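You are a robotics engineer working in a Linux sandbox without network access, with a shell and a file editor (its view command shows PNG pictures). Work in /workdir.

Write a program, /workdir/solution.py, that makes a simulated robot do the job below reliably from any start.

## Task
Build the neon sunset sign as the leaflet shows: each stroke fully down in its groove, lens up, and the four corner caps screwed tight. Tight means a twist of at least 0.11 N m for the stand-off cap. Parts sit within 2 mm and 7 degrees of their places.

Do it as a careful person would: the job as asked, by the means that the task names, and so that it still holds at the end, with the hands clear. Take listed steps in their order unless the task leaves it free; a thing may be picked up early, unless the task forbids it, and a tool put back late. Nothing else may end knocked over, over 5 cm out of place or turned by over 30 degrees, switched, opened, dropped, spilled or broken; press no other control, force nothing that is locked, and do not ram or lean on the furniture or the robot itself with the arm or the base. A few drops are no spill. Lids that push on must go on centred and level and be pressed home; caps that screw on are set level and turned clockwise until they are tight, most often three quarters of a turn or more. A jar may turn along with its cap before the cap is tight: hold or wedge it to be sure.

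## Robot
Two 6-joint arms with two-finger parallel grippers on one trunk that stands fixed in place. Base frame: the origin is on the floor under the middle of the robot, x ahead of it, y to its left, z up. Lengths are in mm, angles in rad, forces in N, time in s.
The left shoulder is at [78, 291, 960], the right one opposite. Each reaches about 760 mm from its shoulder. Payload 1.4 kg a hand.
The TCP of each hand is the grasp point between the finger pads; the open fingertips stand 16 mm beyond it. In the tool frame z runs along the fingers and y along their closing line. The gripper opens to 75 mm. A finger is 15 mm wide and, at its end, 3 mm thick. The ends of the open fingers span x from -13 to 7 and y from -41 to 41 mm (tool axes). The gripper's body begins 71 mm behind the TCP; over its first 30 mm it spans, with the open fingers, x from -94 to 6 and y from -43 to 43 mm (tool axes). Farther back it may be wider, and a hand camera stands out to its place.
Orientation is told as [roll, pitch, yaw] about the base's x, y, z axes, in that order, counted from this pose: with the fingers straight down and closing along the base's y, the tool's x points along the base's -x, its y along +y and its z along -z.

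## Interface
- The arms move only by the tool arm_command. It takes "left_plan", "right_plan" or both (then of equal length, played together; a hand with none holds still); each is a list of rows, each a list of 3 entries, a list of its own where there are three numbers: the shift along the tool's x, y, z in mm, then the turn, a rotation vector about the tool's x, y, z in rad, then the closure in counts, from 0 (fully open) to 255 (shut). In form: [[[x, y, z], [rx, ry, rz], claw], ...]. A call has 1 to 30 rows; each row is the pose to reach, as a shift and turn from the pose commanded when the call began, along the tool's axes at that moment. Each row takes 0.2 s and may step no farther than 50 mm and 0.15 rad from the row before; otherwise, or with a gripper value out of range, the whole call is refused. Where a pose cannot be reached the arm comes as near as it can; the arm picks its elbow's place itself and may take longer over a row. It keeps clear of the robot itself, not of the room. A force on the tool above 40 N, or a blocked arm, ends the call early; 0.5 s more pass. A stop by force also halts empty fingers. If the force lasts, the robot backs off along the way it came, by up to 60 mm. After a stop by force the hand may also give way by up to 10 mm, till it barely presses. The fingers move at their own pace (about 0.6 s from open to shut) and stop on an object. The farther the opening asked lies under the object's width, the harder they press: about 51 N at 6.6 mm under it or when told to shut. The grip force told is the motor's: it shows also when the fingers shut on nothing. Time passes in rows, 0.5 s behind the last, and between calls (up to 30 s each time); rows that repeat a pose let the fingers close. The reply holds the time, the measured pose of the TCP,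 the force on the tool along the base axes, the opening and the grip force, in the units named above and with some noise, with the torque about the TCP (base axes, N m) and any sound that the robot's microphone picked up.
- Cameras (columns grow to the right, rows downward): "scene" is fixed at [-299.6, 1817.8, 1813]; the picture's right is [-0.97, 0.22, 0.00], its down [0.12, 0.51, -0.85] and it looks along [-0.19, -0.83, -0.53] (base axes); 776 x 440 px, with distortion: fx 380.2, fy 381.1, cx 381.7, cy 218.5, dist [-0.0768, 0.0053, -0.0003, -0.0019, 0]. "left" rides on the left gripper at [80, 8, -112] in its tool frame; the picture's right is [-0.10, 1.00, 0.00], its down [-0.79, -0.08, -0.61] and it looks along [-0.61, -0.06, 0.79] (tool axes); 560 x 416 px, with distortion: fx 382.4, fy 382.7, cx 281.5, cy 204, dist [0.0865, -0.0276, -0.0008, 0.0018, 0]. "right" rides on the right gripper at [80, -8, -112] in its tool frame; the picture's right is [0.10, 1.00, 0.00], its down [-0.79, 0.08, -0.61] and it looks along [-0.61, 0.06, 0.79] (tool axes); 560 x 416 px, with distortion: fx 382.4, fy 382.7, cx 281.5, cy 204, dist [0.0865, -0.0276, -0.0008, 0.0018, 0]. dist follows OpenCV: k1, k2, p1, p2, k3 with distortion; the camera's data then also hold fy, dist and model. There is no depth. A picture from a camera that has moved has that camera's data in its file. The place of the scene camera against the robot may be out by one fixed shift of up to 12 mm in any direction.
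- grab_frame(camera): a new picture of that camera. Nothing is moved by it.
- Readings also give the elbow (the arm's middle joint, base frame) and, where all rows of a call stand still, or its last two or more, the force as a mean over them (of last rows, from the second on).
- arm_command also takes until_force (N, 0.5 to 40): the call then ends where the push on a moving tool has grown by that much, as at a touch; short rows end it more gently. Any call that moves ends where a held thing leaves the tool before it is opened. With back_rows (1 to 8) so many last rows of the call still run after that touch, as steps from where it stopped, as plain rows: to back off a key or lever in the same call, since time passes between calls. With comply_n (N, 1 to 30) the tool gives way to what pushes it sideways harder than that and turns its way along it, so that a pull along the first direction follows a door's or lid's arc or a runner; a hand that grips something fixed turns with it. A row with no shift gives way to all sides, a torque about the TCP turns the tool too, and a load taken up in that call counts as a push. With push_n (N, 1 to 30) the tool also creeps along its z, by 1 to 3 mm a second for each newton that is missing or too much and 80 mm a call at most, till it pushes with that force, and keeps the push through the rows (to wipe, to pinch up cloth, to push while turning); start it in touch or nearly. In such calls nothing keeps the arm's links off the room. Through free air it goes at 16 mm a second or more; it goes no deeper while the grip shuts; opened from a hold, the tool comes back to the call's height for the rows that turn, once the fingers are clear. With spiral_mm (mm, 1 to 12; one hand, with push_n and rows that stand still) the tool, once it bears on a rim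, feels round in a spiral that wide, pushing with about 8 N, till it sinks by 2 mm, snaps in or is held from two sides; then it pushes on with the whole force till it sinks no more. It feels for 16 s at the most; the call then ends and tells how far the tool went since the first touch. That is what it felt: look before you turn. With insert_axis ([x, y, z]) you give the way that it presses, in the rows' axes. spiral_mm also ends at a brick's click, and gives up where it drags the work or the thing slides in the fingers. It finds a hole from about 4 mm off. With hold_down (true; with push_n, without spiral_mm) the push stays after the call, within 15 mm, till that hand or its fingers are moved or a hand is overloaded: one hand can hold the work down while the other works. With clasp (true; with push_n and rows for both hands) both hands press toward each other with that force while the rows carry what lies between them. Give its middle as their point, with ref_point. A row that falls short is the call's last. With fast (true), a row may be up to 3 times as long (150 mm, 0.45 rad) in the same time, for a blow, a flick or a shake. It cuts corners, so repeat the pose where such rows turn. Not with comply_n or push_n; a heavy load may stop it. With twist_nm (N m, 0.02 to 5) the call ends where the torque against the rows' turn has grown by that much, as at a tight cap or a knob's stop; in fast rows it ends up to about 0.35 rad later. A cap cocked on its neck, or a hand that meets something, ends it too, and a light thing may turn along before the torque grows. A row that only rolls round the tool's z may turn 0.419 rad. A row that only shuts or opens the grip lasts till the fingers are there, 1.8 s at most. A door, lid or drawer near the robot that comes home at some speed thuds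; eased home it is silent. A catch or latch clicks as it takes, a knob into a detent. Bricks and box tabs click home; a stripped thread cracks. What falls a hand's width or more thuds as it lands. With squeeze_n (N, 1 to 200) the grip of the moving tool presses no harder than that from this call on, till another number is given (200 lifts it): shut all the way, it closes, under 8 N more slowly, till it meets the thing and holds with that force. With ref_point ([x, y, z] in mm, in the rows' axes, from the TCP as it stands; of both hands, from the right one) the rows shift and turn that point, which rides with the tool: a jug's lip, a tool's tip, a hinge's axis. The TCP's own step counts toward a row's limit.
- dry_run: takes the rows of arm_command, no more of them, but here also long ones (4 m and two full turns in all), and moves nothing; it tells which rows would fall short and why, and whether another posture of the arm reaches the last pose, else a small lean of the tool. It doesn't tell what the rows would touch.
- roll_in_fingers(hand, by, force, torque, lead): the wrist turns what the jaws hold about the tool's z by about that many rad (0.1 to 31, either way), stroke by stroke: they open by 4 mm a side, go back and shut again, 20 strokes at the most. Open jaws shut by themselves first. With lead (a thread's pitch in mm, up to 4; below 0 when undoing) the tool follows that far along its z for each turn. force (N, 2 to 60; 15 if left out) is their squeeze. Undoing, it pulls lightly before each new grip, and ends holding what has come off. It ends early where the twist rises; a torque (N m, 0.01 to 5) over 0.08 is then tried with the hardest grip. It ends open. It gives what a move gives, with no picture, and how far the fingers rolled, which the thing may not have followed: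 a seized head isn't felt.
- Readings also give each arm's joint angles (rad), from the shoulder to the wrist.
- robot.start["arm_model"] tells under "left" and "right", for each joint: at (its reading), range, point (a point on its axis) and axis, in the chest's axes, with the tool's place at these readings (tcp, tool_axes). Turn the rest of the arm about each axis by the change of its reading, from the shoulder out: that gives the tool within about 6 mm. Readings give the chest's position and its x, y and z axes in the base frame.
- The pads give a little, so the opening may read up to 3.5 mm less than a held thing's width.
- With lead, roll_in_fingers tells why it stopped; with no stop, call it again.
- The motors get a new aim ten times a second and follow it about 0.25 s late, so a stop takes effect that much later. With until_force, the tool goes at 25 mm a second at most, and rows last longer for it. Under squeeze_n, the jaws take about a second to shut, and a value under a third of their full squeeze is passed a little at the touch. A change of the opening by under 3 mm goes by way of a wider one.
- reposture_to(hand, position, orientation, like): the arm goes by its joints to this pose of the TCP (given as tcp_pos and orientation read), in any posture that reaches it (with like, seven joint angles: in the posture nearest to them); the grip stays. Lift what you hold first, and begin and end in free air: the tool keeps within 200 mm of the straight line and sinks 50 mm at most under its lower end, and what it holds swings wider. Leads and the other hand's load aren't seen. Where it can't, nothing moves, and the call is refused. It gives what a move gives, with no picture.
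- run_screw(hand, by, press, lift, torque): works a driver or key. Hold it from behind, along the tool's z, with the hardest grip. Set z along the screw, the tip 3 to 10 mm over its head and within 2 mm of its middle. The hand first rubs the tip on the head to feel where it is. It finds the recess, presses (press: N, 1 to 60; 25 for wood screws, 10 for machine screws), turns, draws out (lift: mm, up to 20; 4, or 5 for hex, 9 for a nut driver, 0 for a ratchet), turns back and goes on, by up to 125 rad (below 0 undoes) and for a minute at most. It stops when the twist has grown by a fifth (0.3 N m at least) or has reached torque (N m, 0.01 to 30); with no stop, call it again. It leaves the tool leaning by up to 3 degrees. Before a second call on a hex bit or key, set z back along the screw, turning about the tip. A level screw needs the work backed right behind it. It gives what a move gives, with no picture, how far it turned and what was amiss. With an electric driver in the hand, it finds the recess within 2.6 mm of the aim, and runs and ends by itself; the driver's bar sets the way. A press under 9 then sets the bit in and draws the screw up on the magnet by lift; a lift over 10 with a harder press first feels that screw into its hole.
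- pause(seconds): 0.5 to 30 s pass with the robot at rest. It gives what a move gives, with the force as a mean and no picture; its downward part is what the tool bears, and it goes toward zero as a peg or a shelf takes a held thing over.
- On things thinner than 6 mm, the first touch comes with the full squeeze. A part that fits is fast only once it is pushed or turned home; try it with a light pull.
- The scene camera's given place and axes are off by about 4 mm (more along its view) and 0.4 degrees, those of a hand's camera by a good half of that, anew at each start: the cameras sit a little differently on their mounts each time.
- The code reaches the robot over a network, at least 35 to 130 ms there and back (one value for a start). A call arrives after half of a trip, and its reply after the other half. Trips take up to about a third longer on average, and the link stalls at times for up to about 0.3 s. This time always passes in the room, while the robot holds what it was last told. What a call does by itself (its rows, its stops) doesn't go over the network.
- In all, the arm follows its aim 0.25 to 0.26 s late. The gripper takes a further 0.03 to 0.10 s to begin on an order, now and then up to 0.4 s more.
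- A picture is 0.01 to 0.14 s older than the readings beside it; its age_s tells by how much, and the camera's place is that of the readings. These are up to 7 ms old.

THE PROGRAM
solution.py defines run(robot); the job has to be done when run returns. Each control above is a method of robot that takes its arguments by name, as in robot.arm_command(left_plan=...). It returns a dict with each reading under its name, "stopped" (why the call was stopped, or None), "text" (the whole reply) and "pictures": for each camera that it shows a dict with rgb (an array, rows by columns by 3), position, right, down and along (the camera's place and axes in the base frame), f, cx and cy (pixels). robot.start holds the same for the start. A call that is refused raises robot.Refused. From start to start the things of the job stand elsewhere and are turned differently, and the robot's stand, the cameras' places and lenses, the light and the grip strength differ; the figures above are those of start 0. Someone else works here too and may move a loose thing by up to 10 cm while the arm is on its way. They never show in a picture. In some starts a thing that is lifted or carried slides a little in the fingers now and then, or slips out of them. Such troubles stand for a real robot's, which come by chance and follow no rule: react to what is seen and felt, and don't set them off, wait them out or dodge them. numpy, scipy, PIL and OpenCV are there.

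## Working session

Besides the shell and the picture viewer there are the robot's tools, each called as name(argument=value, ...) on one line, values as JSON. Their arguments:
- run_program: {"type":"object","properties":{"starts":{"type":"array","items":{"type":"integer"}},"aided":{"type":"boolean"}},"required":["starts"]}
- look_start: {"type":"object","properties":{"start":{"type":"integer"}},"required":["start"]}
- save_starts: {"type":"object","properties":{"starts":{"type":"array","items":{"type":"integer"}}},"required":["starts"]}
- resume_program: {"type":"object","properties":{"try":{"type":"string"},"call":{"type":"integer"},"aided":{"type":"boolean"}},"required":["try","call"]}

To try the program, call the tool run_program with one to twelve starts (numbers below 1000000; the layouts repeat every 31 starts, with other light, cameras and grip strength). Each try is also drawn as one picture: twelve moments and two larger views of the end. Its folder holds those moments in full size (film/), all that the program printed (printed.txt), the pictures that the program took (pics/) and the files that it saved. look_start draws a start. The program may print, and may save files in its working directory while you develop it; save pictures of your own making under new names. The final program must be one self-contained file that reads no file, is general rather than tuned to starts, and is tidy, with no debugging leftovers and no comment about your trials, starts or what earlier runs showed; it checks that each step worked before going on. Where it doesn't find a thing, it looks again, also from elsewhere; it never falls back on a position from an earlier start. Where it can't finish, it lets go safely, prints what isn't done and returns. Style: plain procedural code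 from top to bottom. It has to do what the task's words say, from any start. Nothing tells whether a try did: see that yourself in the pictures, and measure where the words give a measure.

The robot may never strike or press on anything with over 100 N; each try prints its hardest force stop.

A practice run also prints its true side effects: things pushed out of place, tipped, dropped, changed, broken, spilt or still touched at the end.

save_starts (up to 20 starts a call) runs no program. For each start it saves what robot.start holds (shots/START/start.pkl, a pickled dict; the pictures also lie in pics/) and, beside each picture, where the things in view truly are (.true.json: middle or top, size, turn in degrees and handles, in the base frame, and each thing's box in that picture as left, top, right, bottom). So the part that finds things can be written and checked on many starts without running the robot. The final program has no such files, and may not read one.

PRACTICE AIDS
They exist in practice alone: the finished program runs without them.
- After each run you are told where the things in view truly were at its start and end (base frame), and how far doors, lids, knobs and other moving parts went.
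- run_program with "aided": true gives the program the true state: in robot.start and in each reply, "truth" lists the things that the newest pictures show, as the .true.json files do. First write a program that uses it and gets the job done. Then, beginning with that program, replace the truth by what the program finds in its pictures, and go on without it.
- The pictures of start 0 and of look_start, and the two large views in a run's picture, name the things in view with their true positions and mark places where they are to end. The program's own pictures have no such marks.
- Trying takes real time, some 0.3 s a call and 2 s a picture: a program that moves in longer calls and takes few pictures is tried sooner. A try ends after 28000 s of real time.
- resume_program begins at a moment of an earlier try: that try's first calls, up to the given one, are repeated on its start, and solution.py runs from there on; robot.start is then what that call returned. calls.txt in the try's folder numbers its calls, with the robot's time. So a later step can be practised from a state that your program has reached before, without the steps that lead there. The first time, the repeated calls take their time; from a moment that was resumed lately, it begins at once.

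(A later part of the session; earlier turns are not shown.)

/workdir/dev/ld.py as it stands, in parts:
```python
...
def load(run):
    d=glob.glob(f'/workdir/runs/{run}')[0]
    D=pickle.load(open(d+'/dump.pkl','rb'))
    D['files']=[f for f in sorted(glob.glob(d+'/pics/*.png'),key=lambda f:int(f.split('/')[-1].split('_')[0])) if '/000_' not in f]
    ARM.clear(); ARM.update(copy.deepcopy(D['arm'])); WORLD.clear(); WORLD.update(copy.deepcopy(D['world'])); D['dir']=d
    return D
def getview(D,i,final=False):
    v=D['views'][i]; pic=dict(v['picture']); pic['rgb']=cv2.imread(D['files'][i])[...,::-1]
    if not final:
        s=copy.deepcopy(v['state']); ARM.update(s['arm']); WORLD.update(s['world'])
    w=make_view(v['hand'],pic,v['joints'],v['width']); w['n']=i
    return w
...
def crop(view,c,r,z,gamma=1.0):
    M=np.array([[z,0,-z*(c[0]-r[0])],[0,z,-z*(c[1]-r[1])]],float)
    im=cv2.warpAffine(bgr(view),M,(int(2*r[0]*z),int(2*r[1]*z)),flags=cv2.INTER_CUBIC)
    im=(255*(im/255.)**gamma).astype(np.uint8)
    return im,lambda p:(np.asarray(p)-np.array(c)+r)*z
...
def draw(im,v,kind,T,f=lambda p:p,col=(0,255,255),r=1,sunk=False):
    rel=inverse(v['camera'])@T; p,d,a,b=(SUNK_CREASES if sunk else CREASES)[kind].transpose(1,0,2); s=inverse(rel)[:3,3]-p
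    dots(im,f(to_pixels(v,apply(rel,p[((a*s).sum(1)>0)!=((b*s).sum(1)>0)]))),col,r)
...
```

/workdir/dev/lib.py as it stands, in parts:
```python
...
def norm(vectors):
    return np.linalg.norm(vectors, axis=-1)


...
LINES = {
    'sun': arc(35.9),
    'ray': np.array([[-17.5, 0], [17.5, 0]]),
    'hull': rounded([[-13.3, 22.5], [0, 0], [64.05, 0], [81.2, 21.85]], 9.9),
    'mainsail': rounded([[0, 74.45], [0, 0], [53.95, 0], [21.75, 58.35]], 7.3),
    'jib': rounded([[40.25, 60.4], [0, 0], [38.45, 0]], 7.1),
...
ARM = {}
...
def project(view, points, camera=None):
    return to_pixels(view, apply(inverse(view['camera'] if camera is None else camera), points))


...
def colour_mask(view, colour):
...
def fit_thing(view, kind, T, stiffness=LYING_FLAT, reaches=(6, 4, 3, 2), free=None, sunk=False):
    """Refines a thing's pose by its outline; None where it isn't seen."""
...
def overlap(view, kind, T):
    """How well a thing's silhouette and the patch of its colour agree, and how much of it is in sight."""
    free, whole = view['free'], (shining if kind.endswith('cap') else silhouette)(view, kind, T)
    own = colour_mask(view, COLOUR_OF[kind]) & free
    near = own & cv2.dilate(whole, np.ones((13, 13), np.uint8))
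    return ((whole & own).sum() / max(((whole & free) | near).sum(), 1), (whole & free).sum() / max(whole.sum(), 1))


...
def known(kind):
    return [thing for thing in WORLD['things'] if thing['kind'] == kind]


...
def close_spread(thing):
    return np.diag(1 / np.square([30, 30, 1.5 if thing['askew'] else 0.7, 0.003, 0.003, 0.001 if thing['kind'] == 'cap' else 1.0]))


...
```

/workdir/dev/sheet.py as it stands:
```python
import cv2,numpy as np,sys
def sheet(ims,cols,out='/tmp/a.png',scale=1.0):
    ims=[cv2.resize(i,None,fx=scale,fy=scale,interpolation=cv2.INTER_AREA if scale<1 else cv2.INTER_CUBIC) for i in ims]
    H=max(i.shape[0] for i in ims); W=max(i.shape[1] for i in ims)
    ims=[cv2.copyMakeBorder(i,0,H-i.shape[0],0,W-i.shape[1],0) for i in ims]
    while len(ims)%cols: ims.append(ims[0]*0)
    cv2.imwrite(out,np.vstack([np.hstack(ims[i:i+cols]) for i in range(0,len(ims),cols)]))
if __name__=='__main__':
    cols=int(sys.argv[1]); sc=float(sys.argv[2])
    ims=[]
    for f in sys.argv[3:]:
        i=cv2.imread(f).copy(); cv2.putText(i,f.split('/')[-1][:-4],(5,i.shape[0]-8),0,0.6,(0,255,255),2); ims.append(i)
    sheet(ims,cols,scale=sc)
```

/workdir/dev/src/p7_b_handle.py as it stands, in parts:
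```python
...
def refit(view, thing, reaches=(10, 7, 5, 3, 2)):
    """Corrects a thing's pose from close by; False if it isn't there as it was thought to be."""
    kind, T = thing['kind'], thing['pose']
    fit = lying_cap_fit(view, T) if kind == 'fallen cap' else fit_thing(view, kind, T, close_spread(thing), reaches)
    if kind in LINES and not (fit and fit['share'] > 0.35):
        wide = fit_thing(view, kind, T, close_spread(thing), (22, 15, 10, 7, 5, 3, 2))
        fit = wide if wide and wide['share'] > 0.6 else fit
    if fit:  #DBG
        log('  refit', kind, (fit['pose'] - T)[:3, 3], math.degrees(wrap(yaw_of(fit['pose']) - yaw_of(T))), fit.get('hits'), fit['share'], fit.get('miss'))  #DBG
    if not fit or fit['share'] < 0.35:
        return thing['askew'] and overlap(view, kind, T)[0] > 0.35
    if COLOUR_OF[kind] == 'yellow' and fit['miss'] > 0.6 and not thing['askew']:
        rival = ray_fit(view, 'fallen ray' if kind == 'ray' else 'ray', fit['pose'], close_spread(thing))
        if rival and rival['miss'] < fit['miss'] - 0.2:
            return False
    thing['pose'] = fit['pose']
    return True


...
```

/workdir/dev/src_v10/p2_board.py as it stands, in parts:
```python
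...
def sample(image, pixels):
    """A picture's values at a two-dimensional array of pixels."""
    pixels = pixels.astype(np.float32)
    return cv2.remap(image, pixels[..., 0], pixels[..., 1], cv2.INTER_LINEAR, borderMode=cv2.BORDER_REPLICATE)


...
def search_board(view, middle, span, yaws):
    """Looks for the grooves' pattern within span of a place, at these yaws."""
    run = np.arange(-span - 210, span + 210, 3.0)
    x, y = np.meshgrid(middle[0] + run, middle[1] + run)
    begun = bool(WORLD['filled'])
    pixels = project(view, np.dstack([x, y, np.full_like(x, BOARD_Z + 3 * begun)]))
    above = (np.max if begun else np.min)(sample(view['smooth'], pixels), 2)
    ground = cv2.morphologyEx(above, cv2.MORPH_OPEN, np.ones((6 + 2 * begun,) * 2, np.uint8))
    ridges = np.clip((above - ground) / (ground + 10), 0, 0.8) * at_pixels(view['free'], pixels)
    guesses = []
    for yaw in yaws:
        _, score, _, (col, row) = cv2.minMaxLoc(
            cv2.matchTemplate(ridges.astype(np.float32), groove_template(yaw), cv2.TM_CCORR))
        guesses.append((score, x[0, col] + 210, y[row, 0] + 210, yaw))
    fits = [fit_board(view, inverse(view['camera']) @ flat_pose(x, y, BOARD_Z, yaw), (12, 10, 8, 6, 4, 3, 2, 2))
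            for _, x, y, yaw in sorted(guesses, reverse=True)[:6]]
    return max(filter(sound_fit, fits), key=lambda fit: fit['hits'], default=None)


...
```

```bash
cd /workdir/dev; cat src/p6_survey.py; sed -n 1,60p src/p1_geom.py; cat oracle.py | head -80
```

```text
# ---------------------------------------------------------------- the survey

# Place, heading and tilt of the left hand for views of the whole table; the right hand mirrors them.
SURVEY = [(228, 335, 975, 60, 10), (228, 280, 945, 40, -10), (228, 445, 945, -20, 0), (228, 335, 945, -40, 0),
          (170, 170, 945, -50, 10), (315, 140, 955, -32, 10), (422, 108, 945, -28, 14), (468, 225, 975, 0, 20),
          (420, 335, 975, 20, 20), (420, 335, 975, 60, 10)]
KIT = {**{kind: sum(groove[0] == kind for groove in GROOVES) for kind in LINES}, 'cap': len(STUDS)}
# Distance, roll, tilt, sideways lean and the place looked at, for the calibration's views of the board.
BOARD_VIEWS = [(280, -85, 25, 0, 0, 40), (200, -45, 15, -15, -40, 60), (200, 0, 35, 0, 30, -40),
               (220, 20, -5, 0, -60, 70), (270, 45, 25, 15, 0, 0), (220, 90, 20, 0, 0, 60), (180, -15, 10, 0, -40, 90)]


def begin(robot):
    WORLD.clear()
    WORLD.update(robot=robot, board=flat_pose(-900, 0, BOARD_Z, 0), filled=set(), capped=set(), tight=set(),
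                 things=[], fixtures=PLATE, searches=0)
    for hand in HANDS:
        ARM[hand] = {'errors': np.zeros(len(ERROR_SPREAD)), 'sights': [], 'claw': 0, 'held': None, 'stop': '',
                     'adrift': False, 'swinging': False, 'wood': np.array([166.0, 138.0, 99.0])}
        if hand in robot.start['pictures']:
            learn_wood(hand, robot.start['pictures'][hand]['rgb'])
    take_readings(robot.start)
    for hand in HANDS:
        ARM[hand]['aim'] = ARM[hand]['read']


def refreshed(view):
    """The view with its camera's pose by the newest calibration."""
    view['camera'] = true_pose(view['hand'], view['joints']) @ true_mount(view['hand'])
    view['free'] = free_of_hand(view)
    return view


def board_known():
    return WORLD['board'][0, 3] > 0


def sight_board(view):
    """Looks for the board in a view, and adds what is seen of it to the calibration."""
    board = WORLD['board']
    if board_known():
        fit = search_board(refreshed(view), board[:2, 3], 60, yaw_of(board) + np.radians(np.arange(-15, 16, 3)))
    else:
        fit = search_board(refreshed(view), (500, 0), 270, np.radians(np.arange(0, 360, 4)))
    if fit and fit['hits'] > (80 if board_known() else 150):
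        if not board_known():
            WORLD['board'] = levelled(view['camera'] @ fit['relative'], BOARD_Z)
        record_board(view, fit)
        calibrate()
    log('board', view['hand'], fit and (fit['hits'], round(fit['share'], 2)), WORLD['board'][:2, 3])  #DBG


def levelled(T, level):
    return flat_pose(T[0, 3], T[1, 3], level, yaw_of(T))


def off_board(view):
    """A test for places on the table that the board doesn't hide in this view."""
    def test(place):
        seen = apply(inverse(WORLD['board']), on_level(view, project(view, place), BOARD_Z)[0])
        return (np.abs(seen[:2]) > BOARD_HALF).any()
    return test


def on_open_table(place):
    cell = np.rint(cells_of(place)).astype(int)
    return at_pixels(WORLD['table'], cell) and not at_pixels(WORLD['fixtures'] > TABLE_Z + 42, cell)


def sightings(views):
    """The loose things in these views; each as a list of its sightings, the best one first."""
    def line_of(fit):
        return apply(fit['pose'], MESHES[fit['kind']].mean(1))[:, :2]

    fits, groups = [], []
    for view in views:
        beside_board = off_board(view)
        for fit in find_things(view, KINDS, where=lambda place: on_open_table(place) and beside_board(place)):
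            fits.append(dict(fit, view=view))
    for fit in sorted(fits, key=lambda fit: -fit['score']):
        same = [group for group in groups if group[0]['kind'] == fit['kind']]
        group = next((group for group in same if norm((group[0]['pose'] - fit['pose'])[:2, 3]) < 22), None)
        if group:
            group.append(fit)
        elif (fit['score'] > 0.5 and len(same) < KIT[fit['kind']]
              and all(norm(line_of(fit)[:, None] - line_of(other)).min() > 9 for other, *_ in groups)):
            groups.append([fit])
    return groups


def survey():
    """Finds the board, calibrates both arms on it, and finds all that lies on the table; False without a board."""
    views = []
    for hand in HANDS:
        park(hand)
    for hand in HANDS:
        for spot in SURVEY:
            travel(hand, mirrored_pose(hand, *spot), SHUT)
            views.append(look(hand))
            if spot[1] < 200:
                sight_board(views[-1])
        for distance, roll, tilt, side, x, y in BOARD_VIEWS if board_known() else []:
            s = SIDE[hand]
            T = view_pose(hand, WORLD['board'][:3, 3] + [x, y * s, 0], distance, roll * s, tilt, side * s)
            if T is not None and travel(hand, T):
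                views.append(look(hand))
                sight_board(views[-1])
        park(hand)
    if not board_known():
        return False
    map_table([refreshed(view) for view in views])
    groups = sightings(views)
    marks = []
    for number, group in enumerate(groups):
        for fit in group:
            if fit['score'] > 0.62 and fit['sight'] > 0.9:
                view, middle = fit['view'], apply(fit['pose'], [0, 0, CAP_HEIGHT if fit['kind'] == 'cap' else 8])
                marks.append({'hand': view['hand'], 'joints': view['joints'], 'thing': number,
                              'line': apply(inverse(view['camera']), middle), 'height': middle[2]})
    calibrate(marks)
    WORLD['things'] = [new_thing(group[0]['kind'], levelled(group[0]['pose'], TABLE_Z)) for group in groups]
    log('things', sorted((g[0]['kind'], g[0]['pose'][:2, 3].round().tolist(), round(float(g[0]['score']), 2), len(g)) for g in groups))  #DBG
    log('errors', *[ARM[h]['errors'] / ERROR_SPREAD for h in HANDS])  #DBG
    return True
"""Builds the neon sunset sign: sixteen strokes into their grooves, then four screw caps.

The arms' readings are some degrees off, so the grooved board serves as a calibration
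target.  Every grasp and every insertion is aimed with the hand's own camera and is
checked in a picture afterwards.  Lengths are in mm; poses are 4 x 4 matrices.
"""
import math
from itertools import product

import cv2
import numpy as np
from scipy.optimize import least_squares
from scipy.spatial.transform import Rotation

# ---------------------------------------------------------------- poses

FINGERS_DOWN = np.diag([-1.0, 1.0, -1.0])


def pose(place=(0, 0, 0), turn=(0, 0, 0)):
    """The pose with this place and this rotation vector."""
    T = np.eye(4)
    T[:3, :3] = cv2.Rodrigues(np.array(turn, float))[0]
    T[:3, 3] = place
    return T


def flat_pose(x, y, z, yaw):
    return pose((x, y, z), (0, 0, yaw))


def inverse(T):
    out = np.eye(4)
    out[:3, :3] = T[:3, :3].T
    out[:3, 3] = -T[:3, 3] @ T[:3, :3]
    return out


def apply(T, points):
    return np.asarray(points, float) @ T[:3, :3].T + T[:3, 3]


def turn_of(T):
    return Rotation.from_matrix(T[:3, :3]).as_rotvec()


def yaw_of(T):
    return math.atan2(T[1, 0], T[0, 0])


def lean_of(T):
    """The angle in degrees between a pose's z axis and the upright."""
    return math.degrees(math.acos(np.clip(T[2, 2], -1, 1)))


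def wrap(angle):
    return (angle + math.pi) % (2 * math.pi) - math.pi


def norm(vectors):
# whole-job dry run: kinematic robot, oracle vision; catches slips in the code and dead ends in the planning
import sys,time,os,types,math,pickle,numpy as np
src=open('/workdir/dev/lib.py').read()+open('/workdir/dev/src/p8_main.py').read()
def make(s,verbose):
    M=types.ModuleType('m'); exec(compile(src,'/workdir/dev/full.py','exec'),M.__dict__); g=M.__dict__
    import ld
    W,A=M.WORLD,M.ARM; out=[]
    def log(*a):
        line=' '.join(str(np.round(x,1).tolist() if isinstance(x,(np.ndarray,float,np.floating)) else x) for x in a)
        if verbose and not line.startswith(' '): print('[%.0f]'%W.get('time',0),line,flush=True)
        out.append(line)
    g['log']=log; g['trace']=lambda *a:W.setdefault('calls',0); g['keep_view']=lambda *a:None; g['dump']=lambda:None
    class Fake:
        class Refused(Exception): pass
        def __init__(r):
            r.start=pickle.load(open(f'/workdir/shots/{s}/start.pkl','rb')); r.r=dict(r.start); r.T={}; r.shut={h:0 for h in M.HANDS}
            for h in M.HANDS:
                T=M.pose(r.r[h+'_tcp_pos']); T[:3,:3]=M.Rotation.from_euler('xyz',r.r[h+'_orientation']).as_matrix()@M.FINGERS_DOWN; r.T[h]=T
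        def arm_command(r,**k):
            for h in M.HANDS:
                if h+'_plan' in k:
                    p=k[h+'_plan']; prev=np.eye(4); f=3 if k.get('fast') else 1
                    for row in p:
                        T=M.pose(row[0],row[1]); d=M.inverse(prev)@T; assert M.norm(d[:3,3])<=50*f and M.norm(M.turn_of(d))<=.15*f; prev=T
                    r.T[h]=r.T[h]@T; r.r[h+'_tcp_pos']=r.T[h][:3,3].tolist(); r.r[h+'_orientation']=M.Rotation.from_matrix(r.T[h][:3,:3]@M.FINGERS_DOWN).as_euler('xyz').tolist()
                    r.r[h+'_width']=max(75*(1-p[-1][2]/255),r.shut[h])
            r.r['t']+=.2*len(p)+.6; r.r['text']=''; r.r['stopped']=None; return r.r
        def pause(r,seconds): r.r['t']+=seconds+.55; return r.r
        def grab_frame(r,camera): r.r['t']+=.3; return {'pictures':{camera:r.start['pictures'][camera]}}
    R=Fake()
    def survey():
        L=pickle.load(open('/workdir/dev/layouts.pkl','rb'))[s]
        W.update(board=M.levelled(L['board'],770),fixtures=np.maximum(M.PLATE,np.where(M.MAP_POINTS[...,0]<200,740,L['fixtures'])).astype(np.float32),table=L['table'],unseen=L['unseen'])
        n={}
        for k,T in L['things']:
            n[k]=n.get(k,0)+1
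            if n[k]<=M.KIT[k]: W['things'].append(M.new_thing(k,T))
        for h in M.HANDS: A[h]['errors']=L['errors'][h]; A[h]['sights']=[0]*9
        log('N',len(W['things'])); return True
    g['survey']=survey; g['refit']=lambda *a,**k:True; g['see_board']=lambda *a,**k:True; g['locate_board']=lambda *a,**k:True
    g['see_grip']=lambda view,*a:True; g['see_stud']=lambda *a:None
    g['seat_offset']=lambda *a:0.5; g['overlap']=lambda *a:(1,1); g['cap_height']=lambda *a:0.0
    def wrapf(name,before=None,after=None):
        f=g[name]
        def w(*a,**k):
            if before: before(*a,**k)
            x=f(*a,**k); return after(x,*a,**k) if after else x
        g[name]=w
    def shut(h,w): R.shut[h]=w
    wrapf('pick',lambda p:shut(p['hand'],M.GRASPS[p['thing']['kind']]['width'][p['grasp']]-1))
    wrapf('let_go',None,lambda x,h,room:shut(h,0))
    wrapf('pull_board',lambda goal:[shut(h,5) for h in M.HANDS],lambda x,goal:([shut(h,0) for h in M.HANDS],x and W.update(board=goal),x)[2])
    wrapf('press_in',None,lambda x,*a:True); wrapf('press_on',None,lambda x,*a:True)
    wrapf('tighten',lambda stud,way:shut(way['hand'],22),lambda x,stud,way:(shut(way['hand'],0),(True,25.))[1])
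    g['see_cap']=lambda *a:True
    def search(kind,near):
        log('SEARCH',kind,near)
        if W.get('raked') is not None and W['raked']['kind']==kind: W['things'].append(W.pop('raked')); return True
        return False
    g['search']=search
    wrapf('rake',lambda t:W.update(raked=t))
    return M,R,out
if __name__=='__main__':
    open('/workdir/dev/full.py','w').write(src)
    for s in [int(a) for a in sys.argv[1:] if a!='-v']:
        t0=time.time(); M,R,out=make(s,'-v' in sys.argv); M.print=lambda *a:out.append('END '+str(a)); M.run(R)
        c=lambda k:sum(l.startswith(k) for l in out)
        print(s,out[0],'picks',c('closed'),'down',c('DOWN'),'away',c('AWAY'),'pull',c('PULL'),'rake',c('RAKE'),[l for l in out if l.startswith('FAILED')],'tilts',[int(l.split("'tilt', ")[1].split(',')[0]) for l in out if l.startswith('PLAN') and 'tilt' in l and l.endswith("'')")],[l[8:] for l in out if l.startswith('ARRANGE')],'sim %.0f cpu %.0f'%(R.r['t'],time.time()-t0),flush=True)
```

```bash
cd /workdir/dev; cat > t.py <<'E'
from ld import *
D=load('030_start43')
ims=[]
for i in (270,273):
    v=getview(D,i)
    th=min(known('long wave'),key=lambda t:norm((t['pose']-v['camera'])[:3,3]))
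    T=th['pose']; print(T[:3,3], overlap(v,'long wave',T), ARM[v['hand']]['wood'])
    fit=fit_thing(v,'long wave',T,close_spread(th),(10,7,5,3,2))
    print(fit['share'],overlap(v,'long wave',fit['pose']))
    c=project(v,T[:3,3]+[0,0,6])
    im,f=crop(v,c,(130,90),2.5,0.7); draw(im,v,'long wave',fit['pose'],f)
    ims.append(im)
    m=colour_mask(v,'blue'); w=dict(v,rgb=np.dstack([m*255,v['free']*100,np.uint8(v['smooth'].max(2)>0.3*ARM[v['hand']]['wood'].max())*255]).astype(np.uint8))
    ims.append(crop(w,c,(130,90),2.5)[0])
sheet(ims,2,scale=1)
E
python t.py
```

```text
[ 532.15941458 -389.34012353  740.        ] (np.float64(0.6879271070615034), np.float64(0.9518363756322851)) [166. 138.  99.]
0.28205128205128205 (np.float64(0.7330620062245631), np.float64(0.9437003405221339))
[ 536.82441286 -388.61933456  739.69012768] (np.float64(0.703111858704794), np.float64(0.8743310573906625)) [166. 138.  99.]
0.30303030303030304 (np.float64(0.7162046908315565), np.float64(0.8483257918552036))
```

View /tmp/a.png

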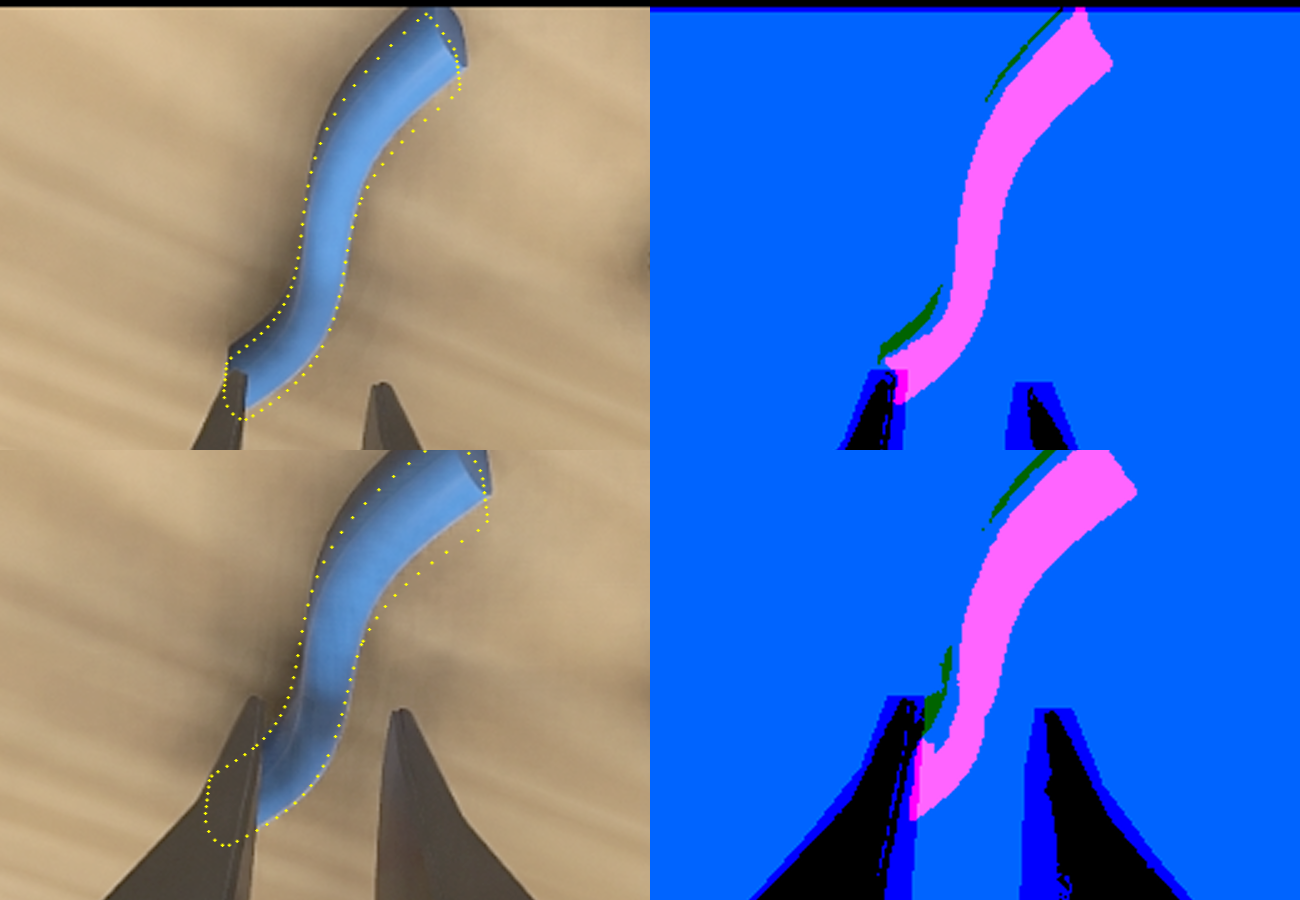

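```bash
cd /workdir/dev; python - <<'E'
import re
def sub(f,a,b,n=1):
    s=open('src/'+f).read(); assert s.count(a)>=1,(f,a); assert n==0 or s.count(a)==n,(f,a,s.count(a)); open('src/'+f,'w').write(s.replace(a,b))
sub('p7_b_handle.py',"""    if not fit or fit['share'] < 0.35:
        return thing['askew']""","""    # A flank in deep shade loses its colour, and with it its part of the outline.
    if not fit or fit['share'] < (0.22 if kind in LINES and overlap(view, kind, fit['pose'])[0] > 0.64 else 0.35):
        return thing['askew']""")
sub('p2_board.py',"""    above = (np.max if begun else np.min)(sample(view['smooth'], pixels), 2)
    ground = cv2.morphologyEx(above, cv2.MORPH_OPEN, np.ones((6 + 2 * begun,) * 2, np.uint8))
    ridges = np.clip((above - ground) / (ground + 10), 0, 0.8)""","""    shade = (np.max if begun else np.min)(sample(view['smooth'], pixels), 2)
    ground = cv2.morphologyEx(shade, cv2.MORPH_OPEN, np.ones((6 + 2 * begun,) * 2, np.uint8))
    ridges = np.clip((shade - ground) / (ground + 10), 0, 0.8)""")
E
sed -n 188,225p src/p2_board.py; cat src/p5_plan.py
```

```text
        line = apply(pose(turn=(0, 0, yaw)) @ seat_of(groove), MESHES[kind][:, 5])[:, :2]
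        cv2.polylines(image, [np.int32((line + 210) / 3 * 8)], False, 1, 2, shift=3)
    image = cv2.GaussianBlur(image, (0, 0), 1.2)
    return image - cv2.GaussianBlur(image, (0, 0), 4)


def search_board(view, middle, span, yaws):
    """Looks for the grooves' pattern within span of a place, at these yaws."""
    run = np.arange(-span - 210, span + 210, 3.0)
    x, y = np.meshgrid(middle[0] + run, middle[1] + run)
    begun = bool(WORLD['filled'])
    pixels = project(view, np.dstack([x, y, np.full_like(x, BOARD_Z + 3 * begun)]))
    shade = (np.max if begun else np.min)(sample(view['smooth'], pixels), 2)
    ground = cv2.morphologyEx(shade, cv2.MORPH_OPEN, np.ones((6 + 2 * begun,) * 2, np.uint8))
    ridges = np.clip((shade - ground) / (ground + 10), 0, 0.8) * at_pixels(view['free'], pixels)
    guesses = []
    for yaw in yaws:
        _, score, _, (col, row) = cv2.minMaxLoc(
            cv2.matchTemplate(ridges.astype(np.float32), groove_template(yaw), cv2.TM_CCORR))
        guesses.append((score, x[0, col] + 210, y[row, 0] + 210, yaw))
    fits = [fit_board(view, inverse(view['camera']) @ flat_pose(x, y, BOARD_Z, yaw), (12, 10, 8, 6, 4, 3, 2, 2))
            for _, x, y, yaw in sorted(guesses, reverse=True)[:6]]
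    return max(filter(sound_fit, fits), key=lambda fit: fit['hits'], default=None)


def sound_fit(fit):
    return fit is not None and fit['hits'] >= 60 and fit['share'] > 0.5


# ---------------------------------------------------------------- calibration

def record_board(view, fit):
    """Keeps a sight of the board for the calibration."""
    middle = apply(inverse(fit['relative']) @ inverse(MOUNT[view['hand']]), TIP)
    carry = np.eye(6)
    carry[:3, 3:] = -np.cross(np.eye(3), middle)
    spread = (carry @ np.linalg.inv(fit['information'] / 0.5 ** 2 + 1e-6 * np.eye(6)) @ carry.T
              + np.diag([0.6 ** 2] * 3 + [0.002 ** 2] * 3))

# ---------------------------------------------------------------- the map of the table

MAP_ORIGIN, MAP_CELL, MAP_SHAPE = np.array([100.0, -800.0]), 2.0, (800, 450)
MAP_POINTS = np.dstack([*np.meshgrid(MAP_ORIGIN[0] + MAP_CELL * np.arange(MAP_SHAPE[1]),
                                     MAP_ORIGIN[1] + MAP_CELL * np.arange(MAP_SHAPE[0])),
                        np.full(MAP_SHAPE, TABLE_Z)])
LEAFLET_HEIGHT, LEAFLET_SLOPE, LEAFLET_DEPTH, CLUTTER_HEIGHT = 265.0, 2.0, 200.0, 45.0
# On the map the arms' plate is higher than it is, since a camera right over it would see nothing.
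PLATE = np.float32(np.where((MAP_POINTS[..., 0] < PLATE_FRONT - 40) & (np.abs(MAP_POINTS[..., 1]) < PLATE_HALF_WIDTH),
                            PLATE_TOP + 48, TABLE_Z))


def cells_of(points):
    return (points[..., :2] - MAP_ORIGIN) / MAP_CELL


def disc(radius):
    size = 2 * round(radius / MAP_CELL) + 1
    return cv2.getStructuringElement(cv2.MORPH_ELLIPSE, (size, size))


def board_footprint(board, margin=0.0):
    mask = np.zeros(MAP_SHAPE, np.uint8)
    corners = (BOARD_HALF + margin) * np.sign(STUDS)
    fill_hull(mask, cells_of(apply(board, np.c_[corners, np.zeros(4)])))
    return mask


def map_table(views):
    """Finds the table's top and what stands on it for good: the leaflet and other clutter."""
    seen, wood, white = np.zeros((3,) + MAP_SHAPE, np.float32)
    for view in views:
        eye, pixels = view['camera'][:3, 3], project(view, MAP_POINTS)
        shown = at_pixels(view['free'], pixels) & (norm(MAP_POINTS[..., :2] - eye[:2]) < 2.2 * (eye[2] - TABLE_Z))
        shown &= (MAP_POINTS - eye) @ view['camera'][:3, 2] > 0
        seen += shown
        # The floor comes near the wood in colour, but is redder.
        redness = log_ratios(view['smooth'])[0] - log_ratios(ARM[view['hand']]['wood'])[0]
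        wood += shown & at_pixels(colour_mask(view, 'wood') & (redness < 0.2), pixels)
        white += shown & at_pixels(colour_mask(view, 'white'), pixels)
    _, labels = cv2.connectedComponents(cv2.morphologyEx(np.uint8(wood > seen / 2), cv2.MORPH_OPEN, disc(12)))
    areas, table = np.bincount(labels.ravel()), np.zeros(MAP_SHAPE, np.uint8)
    fill_hull(table, np.argwhere((labels > 0) & (areas[labels] > 0.1 * areas[1:].max(initial=0)))[:, ::-1])
    hidden = np.uint8((seen > 0) & (wood == 0) & (MAP_POINTS[..., 0] > PLATE_FRONT + 50))
    hidden &= 1 - board_footprint(WORLD['board'], 10)
    hidden = cv2.morphologyEx(cv2.morphologyEx(hidden, cv2.MORPH_CLOSE, disc(3)) & table, cv2.MORPH_OPEN, disc(18))
    heights = np.float32(CLUTTER_HEIGHT * hidden)
    count, labels = cv2.connectedComponents(hidden)
    for label in range(1, count):
        patch = labels == label
        if white[patch].sum() > 0.3 * seen[patch].sum() and patch.any(1).sum() * MAP_CELL > 150:
            behind = MAP_CELL * (np.arange(MAP_SHAPE[1]) - patch.argmax(1)[:, None])
            page = patch.any(1)[:, None] & (behind >= 0) & (behind < LEAFLET_DEPTH)
            heights[page] = np.minimum(20 + LEAFLET_SLOPE * behind[page], LEAFLET_HEIGHT)
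    WORLD['fixtures'] = np.maximum(PLATE, TABLE_Z + cv2.dilate(heights, disc(4)))
    WORLD['table'] = table
    WORLD['unseen'] = np.uint8(seen == 0) & table


def draw_thing(heights, kind, T):
    points = apply(T, MESHES[kind])
    corners, top = np.int32(np.rint(cells_of(points) * 16)), float(points[..., 2].max())
    for near, far in zip(corners, corners[1:]):
        cv2.fillConvexPoly(heights, cv2.convexHull(np.vstack([near, far])), top, shift=4)


def draw_board(heights):
    board = WORLD['board']
    np.maximum(heights, BOARD_Z * board_footprint(board, 1), out=heights)
    for groove in WORLD['filled']:
        draw_thing(heights, GROOVES[groove][0], board @ seat_of(groove))
    for stud, place in enumerate(STUDS):
        radius, top = (CAP_RADIUS, CAP_HEIGHT + 4) if stud in WORLD['capped'] else (STUD_RADIUS, STUD_HEIGHT)
        cell = np.rint(cells_of(apply(board, [*place, 0]))).astype(int)
        cv2.circle(heights, cell.tolist(), round(radius / MAP_CELL), BOARD_Z + top, -1)


def things_but(*left_out):
    return [thing for thing in WORLD['things'] if not any(thing is other for other in left_out)]


def height_maps(things=None, with_board=True):
    """The heights of what stands on the table: as they are, and widened for coarse checks."""
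    heights = WORLD['fixtures'].copy()
    if with_board:
        draw_board(heights)
    for thing in WORLD['things'] if things is None else things:
        draw_thing(heights, thing['kind'], thing['pose'])
    return heights, cv2.dilate(heights, disc(8))


def box_points(low, high, spacing):
    """Points on the surface of a box."""
    runs = [np.linspace(a, b, max(2, math.ceil((b - a) / spacing) + 1)) for a, b in zip(low, high)]
    grid = np.stack(np.meshgrid(*runs, indexing='ij'), -1).reshape(-1, 3)
    return grid[(np.isclose(grid, low) | np.isclose(grid, high)).any(1)]


def hand_points(hand, width):
    """Points on the hand at this opening: close together on the fingers' ends, sparse elsewhere."""
    def sections(levels, spacing):
        points = []
        for z in levels:
            front, back, thick = (np.interp(-z, -FINGER[:, 0], FINGER[:, k]) for k in (1, 2, 3))
            points += [(x, side * (width / 2 + y), z) for x in np.linspace(back, front, int((front - back) / spacing) + 2)
                       for y in (0, thick + 1) for side in (1, -1)]
        return np.array(points)

    y = 8 * SIDE[hand]
    return sections((16, 12, 7, 1, -6), 5), np.vstack([
        sections((-25, -45, -65), 25), box_points((-94, -50, -105), (8, 50, -71), 25),
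        box_points((-80, -36, -200), (-8, 36, -130), 36), box_points((75, y - 13, -134), (100, y + 13, -108), 13),
        [(30, y, -110), (55, y, -112)]])


def clearance(maps, poses, points):
    """How high the hand stays, at the least, over all that is under it at these poses."""
    gaps = []
    for heights, cloud, margin in zip(maps, points, (0, 4)):
        places = cloud @ np.swapaxes(poses[..., :3, :3], -1, -2) + poses[..., None, :3, 3]
        cells = np.rint(cells_of(places)).astype(int)
        under = heights[np.clip(cells[..., 1], 0, MAP_SHAPE[0] - 1), np.clip(cells[..., 0], 0, MAP_SHAPE[1] - 1)]
        gaps.append((places[..., 2] - under).min(-1) - margin)
    return np.minimum(*gaps)


# ---------------------------------------------------------------- getting about

CARRY_Z = 816.0
# An arm whose elbow is bent less than this is stretched, and sways by centimetres as it moves; from there on it is steady.
STRETCHED_ELBOW, STEADY_ELBOW = 0.85, 1.05


def within_reach(hand, T, elbow=STRAIGHTEST_ELBOW):
    """The pose T, drawn toward the shoulder and leant as far as is needed to reach it with this bend of the elbow."""
    T = in_reach(hand, T, max(elbow, STRAIGHTEST_ELBOW + 0.01))
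    joints = readings_for(hand, T)
    allowed = np.clip(joints, JOINT_LOW + 0.03, JOINT_HIGH - 0.03)
    return T if np.array_equal(joints, allowed) else true_pose(hand, allowed)


def above(hand, T, height):
    """The pose T raised, and drawn in where that would stretch the arm more."""
    return within_reach(hand, raised(T, height), min(elbow_at(hand, T) - 0.01, STRETCHED_ELBOW))


def way_up(hand, T):
    """Poses from T up to the carrying level, and from there inward till the arm is steady."""
    height = CARRY_Z + 45 * max(0.0, STEADY_ELBOW - elbow_at(hand, T)) - apply(T, TIP)[2]
    path = [T] + [above(hand, T, share * height) for share in (0.2, 0.55, 1) if height > 0]
    steady = within_reach(hand, path[-1], STEADY_ELBOW)
    count = math.ceil(norm((steady - path[-1])[:3, 3]) / 14)
    return path + [blend(path[-1], steady, (i + 1) / count) for i in range(count)]


def drawn_in(hand, T, distance):
    outward = (T[:3, 3] - SHOULDER[hand]) * [1, 1, 0]
    return shifted(T, -unit(outward) * np.clip(norm(outward) - 330, 0, distance))


def way_over(hand, start, end):
    """Poses from start to end at the carrying level, round the leaflet if that is in the way."""
    maps, (fine, coarse), held = height_maps(), hand_points(hand, 40), ARM[hand]['held']
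    if held:
        fine = np.vstack([fine, apply(held['grip'], MESHES[held['kind']][::2, ::5].reshape(-1, 3))])
    wide, ways = cv2.dilate(maps[1], disc(18)), []
    for back, lift in ((0, 0), (0, 30), (60, 0), (130, 10), (220, 30)):
        stops = [start] + [within_reach(hand, raised(drawn_in(hand, T, back), lift), STEADY_ELBOW) for T in (start, end)
                           if back or lift] + [end]
        path = np.array([start] + [T for A, B in zip(stops, stops[1:]) for T in swing(hand, A, B)])
        path = np.array([within_reach(hand, T) for T in path])
        poses = np.concatenate([path, (path[1:] + path[:-1]) / 2])
        risk = (np.clip(12 - clearance((wide, wide), poses, (fine, coarse)), 0, 30).sum()
                + 20 * np.clip(8 - clearance(maps, poses, (fine, coarse)), 0, 30).sum())
        ways.append((risk + 15 * len(ways), len(ways), list(path)))
        if min(ways)[0] < 15 * len(ways):
            break
    return min(ways)[2]


def travel(hand, goal, claw=None):
    """Goes up, over and down to the goal."""
    arm, up, down = ARM[hand], way_up(hand, aim(hand)), way_up(hand, goal)[::-1]
    level = apply(up[0], TIP)[2]
    swaying = level < CARRY_Z + 50 and elbow_at(hand, up[0]) < STRETCHED_ELBOW + 0.1
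    over = way_over(hand, up[-1], down[0])
    over = eased(over) if elbow_at(hand, np.array(over + down)).min() < SWINGING_ELBOW else over[1:]
    down = eased(down) if elbow_at(hand, goal) < STRETCHED_ELBOW + 0.1 else down[1:]
    if swaying or arm['adrift'] or level < BOARD_Z and claw not in (None, arm['claw']):
        if not drive(hand, eased(up) if swaying else up[1:] or up) and arm['held']:
            return False
        anchor(hand)
        if swaying:
            calm(hand)
        up = []
    return drive(hand, up[1:] + over + down + [goal] * (1 if down else 2), claw)


def mirrored_pose(hand, x, y, z, heading, tilt):
    """A pose of the left hand, with its angles in degrees, or its mirror image for the right hand."""
    return tool_pose((x, y * SIDE[hand], z), math.radians(heading) * SIDE[hand], math.radians(tilt))


def park(hand):
    rest = mirrored_pose(hand, 232, 380, 930, 25, 5)
    return norm((tool(hand) - rest)[:3, 3]) < 30 or travel(hand, rest)


def view_pose(hand, point, distance, roll=0, tilt=0, side=0, maps=None):
    """A pose from which the camera sees this point well, or None; angles are in degrees."""
    heading = math.atan2(point[1] - SHOULDER[hand][1], point[0] - SHOULDER[hand][0])
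    for lean in np.radians(tilt + np.array([0, 10, -10, 20, -20, 30])):
        T = pose(turn=(0, 0, heading)) @ pose(turn=(0, -lean, 0)) @ pose(turn=(math.radians(side), 0, 0))
        T[:3, :3] = T[:3, :3] @ pose(turn=(0, 0, math.radians(roll)))[:3, :3] @ FINGERS_DOWN
        sight = T[:3, :3] @ [-math.sin(0.45), 0, math.cos(0.45)]
        T = shifted(T, np.array(point) - sight * distance - T[:3, :3] @ MOUNT[hand][:3, 3])
        if ease(hand, T) > 0.03 and clearance(maps or height_maps(), T, hand_points(hand, 40)) > 15:
            return T
    return None


# ---------------------------------------------------------------- grasps

TILTS = np.radians([-32, -24, -16, -8, 0, 8, 15, 22, 29, 35, 41, 46, 50])
GRIP_HEIGHT = 5.2
PICK_ROOM, RELEASE_ROOM = 11.0, 6.0
# Closing jaws turn a stroke that lies askew between them: degrees, added opening and cost.
SKEWS = [(0, 0, 0), (22, 10, 2.0), (-22, 10, 2.0), (42, 22, 4.0), (-42, 22, 4.0)]
# The cost of doing that with fingers that lean far: they are likely to push the stroke away.
LAST_RESORT = 60.0


def hold_at(place, yaw, tilt, past=0.0):
    """The TCP's pose for holding a thing whose foot is at this place; leaning fingers may reach past it."""
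    tip = (past * math.sin(tilt), 0, GRIP_HEIGHT + 5.5 * abs(math.sin(tilt)))
    return tool_pose(apply(flat_pose(*place, yaw), tip), yaw, tilt)


def grasp_table(kind):
    """All grasps of an upright thing: the TCP's poses in its frame, their places, widths and costs."""
    if kind == 'cap':
        holds = [((0, 0), yaw, 2 * CAP_RADIUS, 0) for yaw in np.radians(np.arange(0, 180, 15))]
    else:
        length = line_length(kind)
        distances = length / 2 + 6 * np.arange(-int((length / 2 - 7) / 6), int((length / 2 - 7) / 6) + 1)
        places, tangents = along_line(kind, distances)
        bends = norm(along_line(kind, distances + 6)[1] - along_line(kind, distances - 6)[1])
        off_middle = norm(places - MESHES[kind][:, 5, :2].mean(0))
        holds = [(place, math.atan2(tangent[1], tangent[0]), 8.0, off / 25 + bend)
                 for place, tangent, bend, off in zip(places, tangents, bends, off_middle - off_middle.min()) if bend < 0.38]
        if kind == 'ray':
            holds.append(((0, 0), math.pi / 2, length - 1, 1.0))
    # A cap that is caught short of its middle would be squeezed out.
    past = 5.0 if kind == 'cap' else 0.0
    grasps = [(hold_at((*place, 0), yaw + flip, tilt, past), (*place, 0), width, cost + ((tilt - 0.1) / 0.55) ** 2)
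              for place, yaw, width, cost in holds for flip in (0, math.pi) for tilt in TILTS]
    return dict(zip(('pose', 'place', 'width', 'cost'), map(np.array, zip(*grasps))))


def fallen_table(width, length, place, height):
    """The grasps of a fallen thing, across its width or from foot to top, with the costs of turning it upright from each."""
    turning = {(1, -32): 0.0, (1, -28): 1.5, (-1, 46): 2.0, (-1, 50): 2.5}
    grasps = [(hold_at(place, side * math.pi / 2, math.radians(tilt)), width, tilt, turning.get((side, tilt), np.inf))
              for side in (1, -1) for tilt in (-28, *np.rint(np.degrees(TILTS)))]
    grasps += [(hold_at((0, 0, height), yaw, tilt), length, math.degrees(tilt), np.inf) for yaw in (0, math.pi) for tilt in TILTS]
    poses, widths, tilts, righting = map(np.array, zip(*grasps))
    return {'pose': poses, 'place': np.zeros((len(poses), 3)), 'width': widths, 'righting': righting,
            'cost': (tilts / 45) ** 2 + 2 * (widths < width)}


GRASPS = {**{kind: grasp_table(kind) for kind in KINDS},
          'fallen ray': fallen_table(line_length('ray') - 1, STROKE_HEIGHT, (0, 1, -2.8), -3.6),
          'fallen cap': fallen_table(2 * CAP_RADIUS, CAP_HEIGHT, (0, 1, -0.8), 1.5)}


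def reach_costs(hand, poses):
    """How awkward these poses are for an arm; inf where it can't reach them."""
    slack = ease(hand, poses)
    return np.where(slack > 0, 0.12 / (np.maximum(slack, 0) + 0.05), np.inf)


def pose_costs(hand, poses, openings, maps):
    """The costs of having the hand at these poses with these openings; inf where it can't be."""
    costs = reach_costs(hand, poses)
    for opening in np.unique(openings):
        chosen = np.isfinite(costs) & (openings == opening)
        if chosen.any():
            fits = clearance(maps, poses[chosen], hand_points(hand, opening)) > 1
            roomy = clearance(maps, poses[chosen], hand_points(hand, opening + 6)) > 1
            costs[chosen] += np.where(fits, 0.6 * ~roomy, np.inf)
    return costs


def new_thing(kind, T, askew=False):
    """A loose thing; one that may not stand level is askew, and troubles mark grasps that failed."""
    return {'kind': kind, 'pose': T, 'askew': askew, 'moves': 0,
            'troubles': {hand: np.zeros(len(GRASPS[kind]['cost'])) for hand in HANDS}}


def blame(thing, hand, grasp):
    """Makes a grasp, and those like it, less likely to be chosen again."""
    axes = GRASPS[thing['kind']]['pose'][:, :3, :3]
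    thing['troubles'][hand] += 1.5 * np.exp(-((axes - axes[grasp]) ** 2).sum((1, 2)) / 0.3)
    thing['troubles'][hand][grasp] += 1.5


def skewed(kind, grasp, degrees):
    return turned(GRASPS[kind]['pose'][grasp], (0, 0, math.radians(degrees)), GRASPS[kind]['place'][grasp])


def pick_costs(hand, thing, maps):
    """For each grasp the cost of picking a thing up with it, and the number of the skew it takes."""
    table, costs = GRASPS[thing['kind']], []
    risks = np.where(table['width'] > 8, np.inf, LAST_RESORT * (table['pose'][:, 2, 2] > -0.8))
    for degrees, wider, extra in SKEWS:
        holds = np.array([skewed(thing['kind'], grasp, degrees) for grasp in range(len(table['pose']))])
        costs.append(table['cost'] + thing['troubles'][hand] + (extra + risks if degrees else 0)
                     + pose_costs(hand, thing['pose'] @ holds, table['width'] + PICK_ROOM + wider, maps))
        if np.isfinite(costs[0]).any():
            break
    return np.min(costs, 0), np.argmin(costs, 0)


# ---------------------------------------------------------------- ways into the grooves

# A stroke goes in with one corner of an end first: its pitch and roll for that, and their cost.
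LEAD_TILTS = [(math.radians(9), math.radians(14), 0.0), (math.radians(6), math.radians(7), 1.5)]
FOOT_HALF_WIDTH = PROFILE[0, 0]


def leads_of(kind):
    """The ends that can go in first, as frames with x out of the stroke, each with the side that dips."""
    line, leads = MESHES[kind][:, 5, :2], []
    for end, before in ((0, 1), (-1, -2)):
        frame = flat_pose(*line[end], 0, math.atan2(*(line[end] - line[before])[::-1]))
        rest = apply(inverse(frame), MESHES[kind][:, 5] * [1, 1, 0])
        leads += [{'frame': frame, 'side': side} for side in (1, -1)
                  if (-rest @ [0.16, 0.25 * side, 0] >= 0.11 * norm(rest) - 0.01).all()]
    return leads


LEADS = {kind: leads_of(kind) for kind in LINES}


def led_in(way, place, share=1.0, yaw=0.0):
    """A stroke's pose on its way into a groove, with its lead at a place counted from the groove's mouth."""
    turn = share * np.array([-way['side'] * way['roll'], way['pitch'], 0])
    lift = GROOVE_DEPTH + FOOT_HALF_WIDTH * abs(turn[0])
    return (WORLD['board'] @ way['seat'] @ way['frame'] @ pose(np.add(place, (0, 0, lift)), (0, 0, yaw))
            @ pose(turn=turn) @ inverse(way['frame']))


def ways_into(groove):
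    kind, seat = GROOVES[groove][0], seat_of(groove)
    seats = [seat, seat @ pose(turn=(0, 0, math.pi))] if kind in REVERSIBLE else [seat]
    return [dict(lead, seat=seat, pitch=pitch, roll=roll, cost=cost)
            for seat in seats for lead in LEADS[kind] for pitch, roll, cost in LEAD_TILTS]


def pressing_costs(hand, poses, openings, maps):
    """As pose_costs; an arm that is nearly straight has no feeling, and a camera that is low has no view."""
    lowness = np.arccos(-(poses @ MOUNT[hand])[..., 2, 2])
    return (pose_costs(hand, poses, openings, maps) + 12 * np.maximum(1.0 - elbow_at(hand, poses), 0)
            + 12 * np.maximum(lowness - 1.2, 0))


def way_costs(hand, groove, grasps, maps):
    """The costs of each way into a groove (rows) with each of these grasps (columns)."""
    table, costs = GRASPS[GROOVES[groove][0]], []
    holds, widths = table['pose'][grasps], table['width'][grasps]
    for way in ways_into(groove):
        level = pressing_costs(hand, led_in(way, (0, 0, -2), 0) @ holds, widths + RELEASE_ROOM, maps)
        tilted = pressing_costs(hand, led_in(way, (-3, 0, 0)) @ holds, widths + 4, maps)
        lever = norm((holds @ [*TIP, 1])[:, :2] - way['frame'][:2, 3])
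        costs.append(way['cost'] + np.maximum(level, tilted) + lever / 40)
    return np.array(costs)


def groove_costs(hand, groove, maps):
    """For each grasp, the cost of setting a stroke into its groove with it."""
    return way_costs(hand, groove, slice(None), maps).min(0)


# ---------------------------------------------------------------- ways onto the studs

CAP_OPENING = 2 * CAP_RADIUS + 8


def stud_place(stud):
    return apply(WORLD['board'], [*STUDS[stud], 0])


def turning_hold(stud, heading, tilt):
    return hold_at(stud_place(stud) + [0, 0, 0.8], heading, tilt)


def turning_way(hands, stud, maps):
    """The hand, tilt, middle heading and sweep that turn a stud's cap with the arm bent and at rest; or None."""
    ways = []
    for hand, tilt in product(hands, TILTS[TILTS >= 0]):
        yaws = math.atan2(*(stud_place(stud) - SHOULDER[hand])[1::-1]) + np.radians(np.arange(-120, 121, 4))
        poses = np.array([turning_hold(stud, yaw, tilt) for yaw in yaws])
        fine = (ease(hand, poses) > 0.04) & (clearance(maps, poses, hand_points(hand, CAP_OPENING)) > 1)
        joints, bends = readings_for(hand, poses), elbow_at(hand, poses)
        for elbow, risk in ((1.0, 0), (0.85, 0.7), (0.72, 1.5), (0.5, 8)):
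            edges = np.nonzero(np.diff(np.r_[0, fine & (bends > elbow), 0]))[0]
            for first, end in zip(edges[::2], edges[1::2]):
                spare = max(0, end - first - 37) // 2
                arc = slice(first + spare, end - spare)
                sweep, stir = np.ptp(yaws[arc]), np.abs(np.diff(joints[arc, :3], axis=0)).sum()
                if sweep > 0.3:
                    ways.append({'hand': hand, 'tilt': tilt, 'middle': yaws[arc].mean(), 'sweep': sweep,
                                 'cost': (4 + 6 * stir) / sweep + risk})
    return min(ways, key=lambda way: way['cost'], default=None)


def heading_of(T):
    """The heading that a tool with a level closing line leans along."""
    return np.arctan2(-T[..., 0, 1], T[..., 1, 1])


def stud_costs(hand, stud, maps):
    """For each grasp, the cost of setting a cap onto a stud with it."""
    table, way = GRASPS['cap'], turning_way([hand], stud, maps)
    if way is None:
        return np.full(len(table['cost']), np.inf)
    caps = np.array([flat_pose(*stud_place(stud) + [0, 0, 5], way['middle'] - own) for own in heading_of(table['pose'])])
    return pressing_costs(hand, caps @ table['pose'], table['width'] + RELEASE_ROOM, maps) + 1


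# ---------------------------------------------------------------- plans

def free_places(kind, maps, avoid=None):
    """Poses at which a thing can be set down on the open table, and how cramped each one is."""
    free = WORLD['table'] & (1 - WORLD['unseen']) & np.uint8(maps[0] <= TABLE_Z)
    room = MAP_CELL * cv2.distanceTransform(free if avoid is None else free & (1 - avoid), cv2.DIST_L2, 5)
    spots = MAP_POINTS[::12, ::12][(room[::12, ::12] > 12) & (MAP_POINTS[::12, ::12, 0] > PLATE_FRONT + 80)]
    spots = spots[np.argsort(np.max([norm(spots - SHOULDER[hand]) for hand in HANDS], 0))][:260]
    poses = np.array([flat_pose(*spot, yaw) for spot in spots for yaw in np.radians(range(0, 360, 20))]).reshape(-1, 4, 4)
    outline = MESHES[kind][:, [1, 5, 9, 13] if kind.endswith('cap') else [1, 5, 9]].reshape(-1, 3)
    cells = np.rint(cells_of(outline @ np.swapaxes(poses[:, :3, :3], 1, 2) + poses[:, None, :3, 3])).astype(int)
    least = room[np.clip(cells[..., 1], 0, MAP_SHAPE[0] - 1), np.clip(cells[..., 0], 0, MAP_SHAPE[1] - 1)].min(1)
    return poses[least > 20], 25 / np.minimum(least[least > 20], 45)


def best_legs(kind, places, costs, maps=None):
    """For each place the cheapest of both hands' best grasps, in all and at each tilt: costs, hands and grasps."""
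    table, legs = GRASPS[kind], []
    for hand in HANDS:
        order = np.argsort(costs[hand])
        for grasp in np.union1d(order[:12], order[np.unique(table['pose'][order, 2, 0].round(2), return_index=True)[1]]):
            if np.isfinite(costs[hand][grasp]):
                poses = places @ table['pose'][grasp]
                there = (reach_costs(hand, poses) if maps is None else
                         pose_costs(hand, poses, np.full(len(poses), table['width'][grasp] + PICK_ROOM), maps))
                legs.append((costs[hand][grasp] + there, hand, grasp))
    if not legs:
        return np.full(len(places), np.inf), None, None
    totals, hands, grasps = map(np.array, zip(*legs))
    return totals.min(0), hands[totals.argmin(0)], grasps[totals.argmin(0)]


def any_grasp(kind):
    return {hand: GRASPS[kind]['cost'] for hand in HANDS}


def staging_plan(thing, first, second, avoid=None):
    """The best place on the table between a first and a second grasp, by their costs for each hand."""
    kind, maps = thing['kind'], height_maps(things_but(thing))
    places, cramped = free_places(kind, maps, avoid)
    if not len(places):
        return None
    rough = cramped + sum(best_legs(kind, places, costs)[0] for costs in (first, second))
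    chosen = np.argsort(rough)[:300]
    there, hands, grasps = best_legs(kind, places[chosen], first, maps)
    onward = best_legs(kind, places[chosen], second, maps)[0]
    best = np.argmin(cramped[chosen] + there + onward)
    if not np.isfinite(there[best] + onward[best]):
        return None
    return {'cost': there[best] + onward[best], 'onward': onward[best], 'hand': str(hands[best]),
            'grasp': grasps[best], 'place': places[chosen[best]]}


def plan_for(things, finish):
    """The next move for one of these things: to its goal, or to a place from where it can get there."""
    kind, maps, plans, picks = things[0]['kind'], height_maps(), [], []
    for thing in things:
        picks.append({hand: pick_costs(hand, thing, maps) for hand in HANDS})
        for hand, (costs, skews) in picks[-1].items():
            total = costs + finish[hand] + (np.inf if thing['askew'] else 0)
            plans.append({'cost': total.min(), 'thing': thing, 'hand': hand, 'grasp': total.argmin(),
                          'skew': skews[total.argmin()]})
    best = min(plans, key=lambda plan: plan['cost'])
    onward = {hand: finish[hand] + GRASPS[kind]['cost'] for hand in HANDS}
    least = min(costs.min() for costs in onward.values())
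    if best['cost'] < least + 3.5 + 3 * best['thing']['moves']:
        return best
    staged = []
    for thing, pick in zip(things, picks):
        first = {hand: pick[hand][0] for hand in HANDS}
        plan = staging_plan(thing, first, onward)
        # Where one place on the way isn't enough, any place will do from which the thing is easy to take.
        if plan is None and not np.isfinite(best['cost']) and np.isfinite(least) and thing['moves'] < 3:
            plan = staging_plan(thing, {hand: first[hand] + 20 for hand in HANDS}, any_grasp(kind))
        if plan and plan['onward'] < best['cost'] - 2:
            staged.append(dict(plan, thing=thing, skew=pick[plan['hand']][1][plan['grasp']]))
    return min(staged, key=lambda plan: plan['cost'], default=best if np.isfinite(best['cost']) else None)
```

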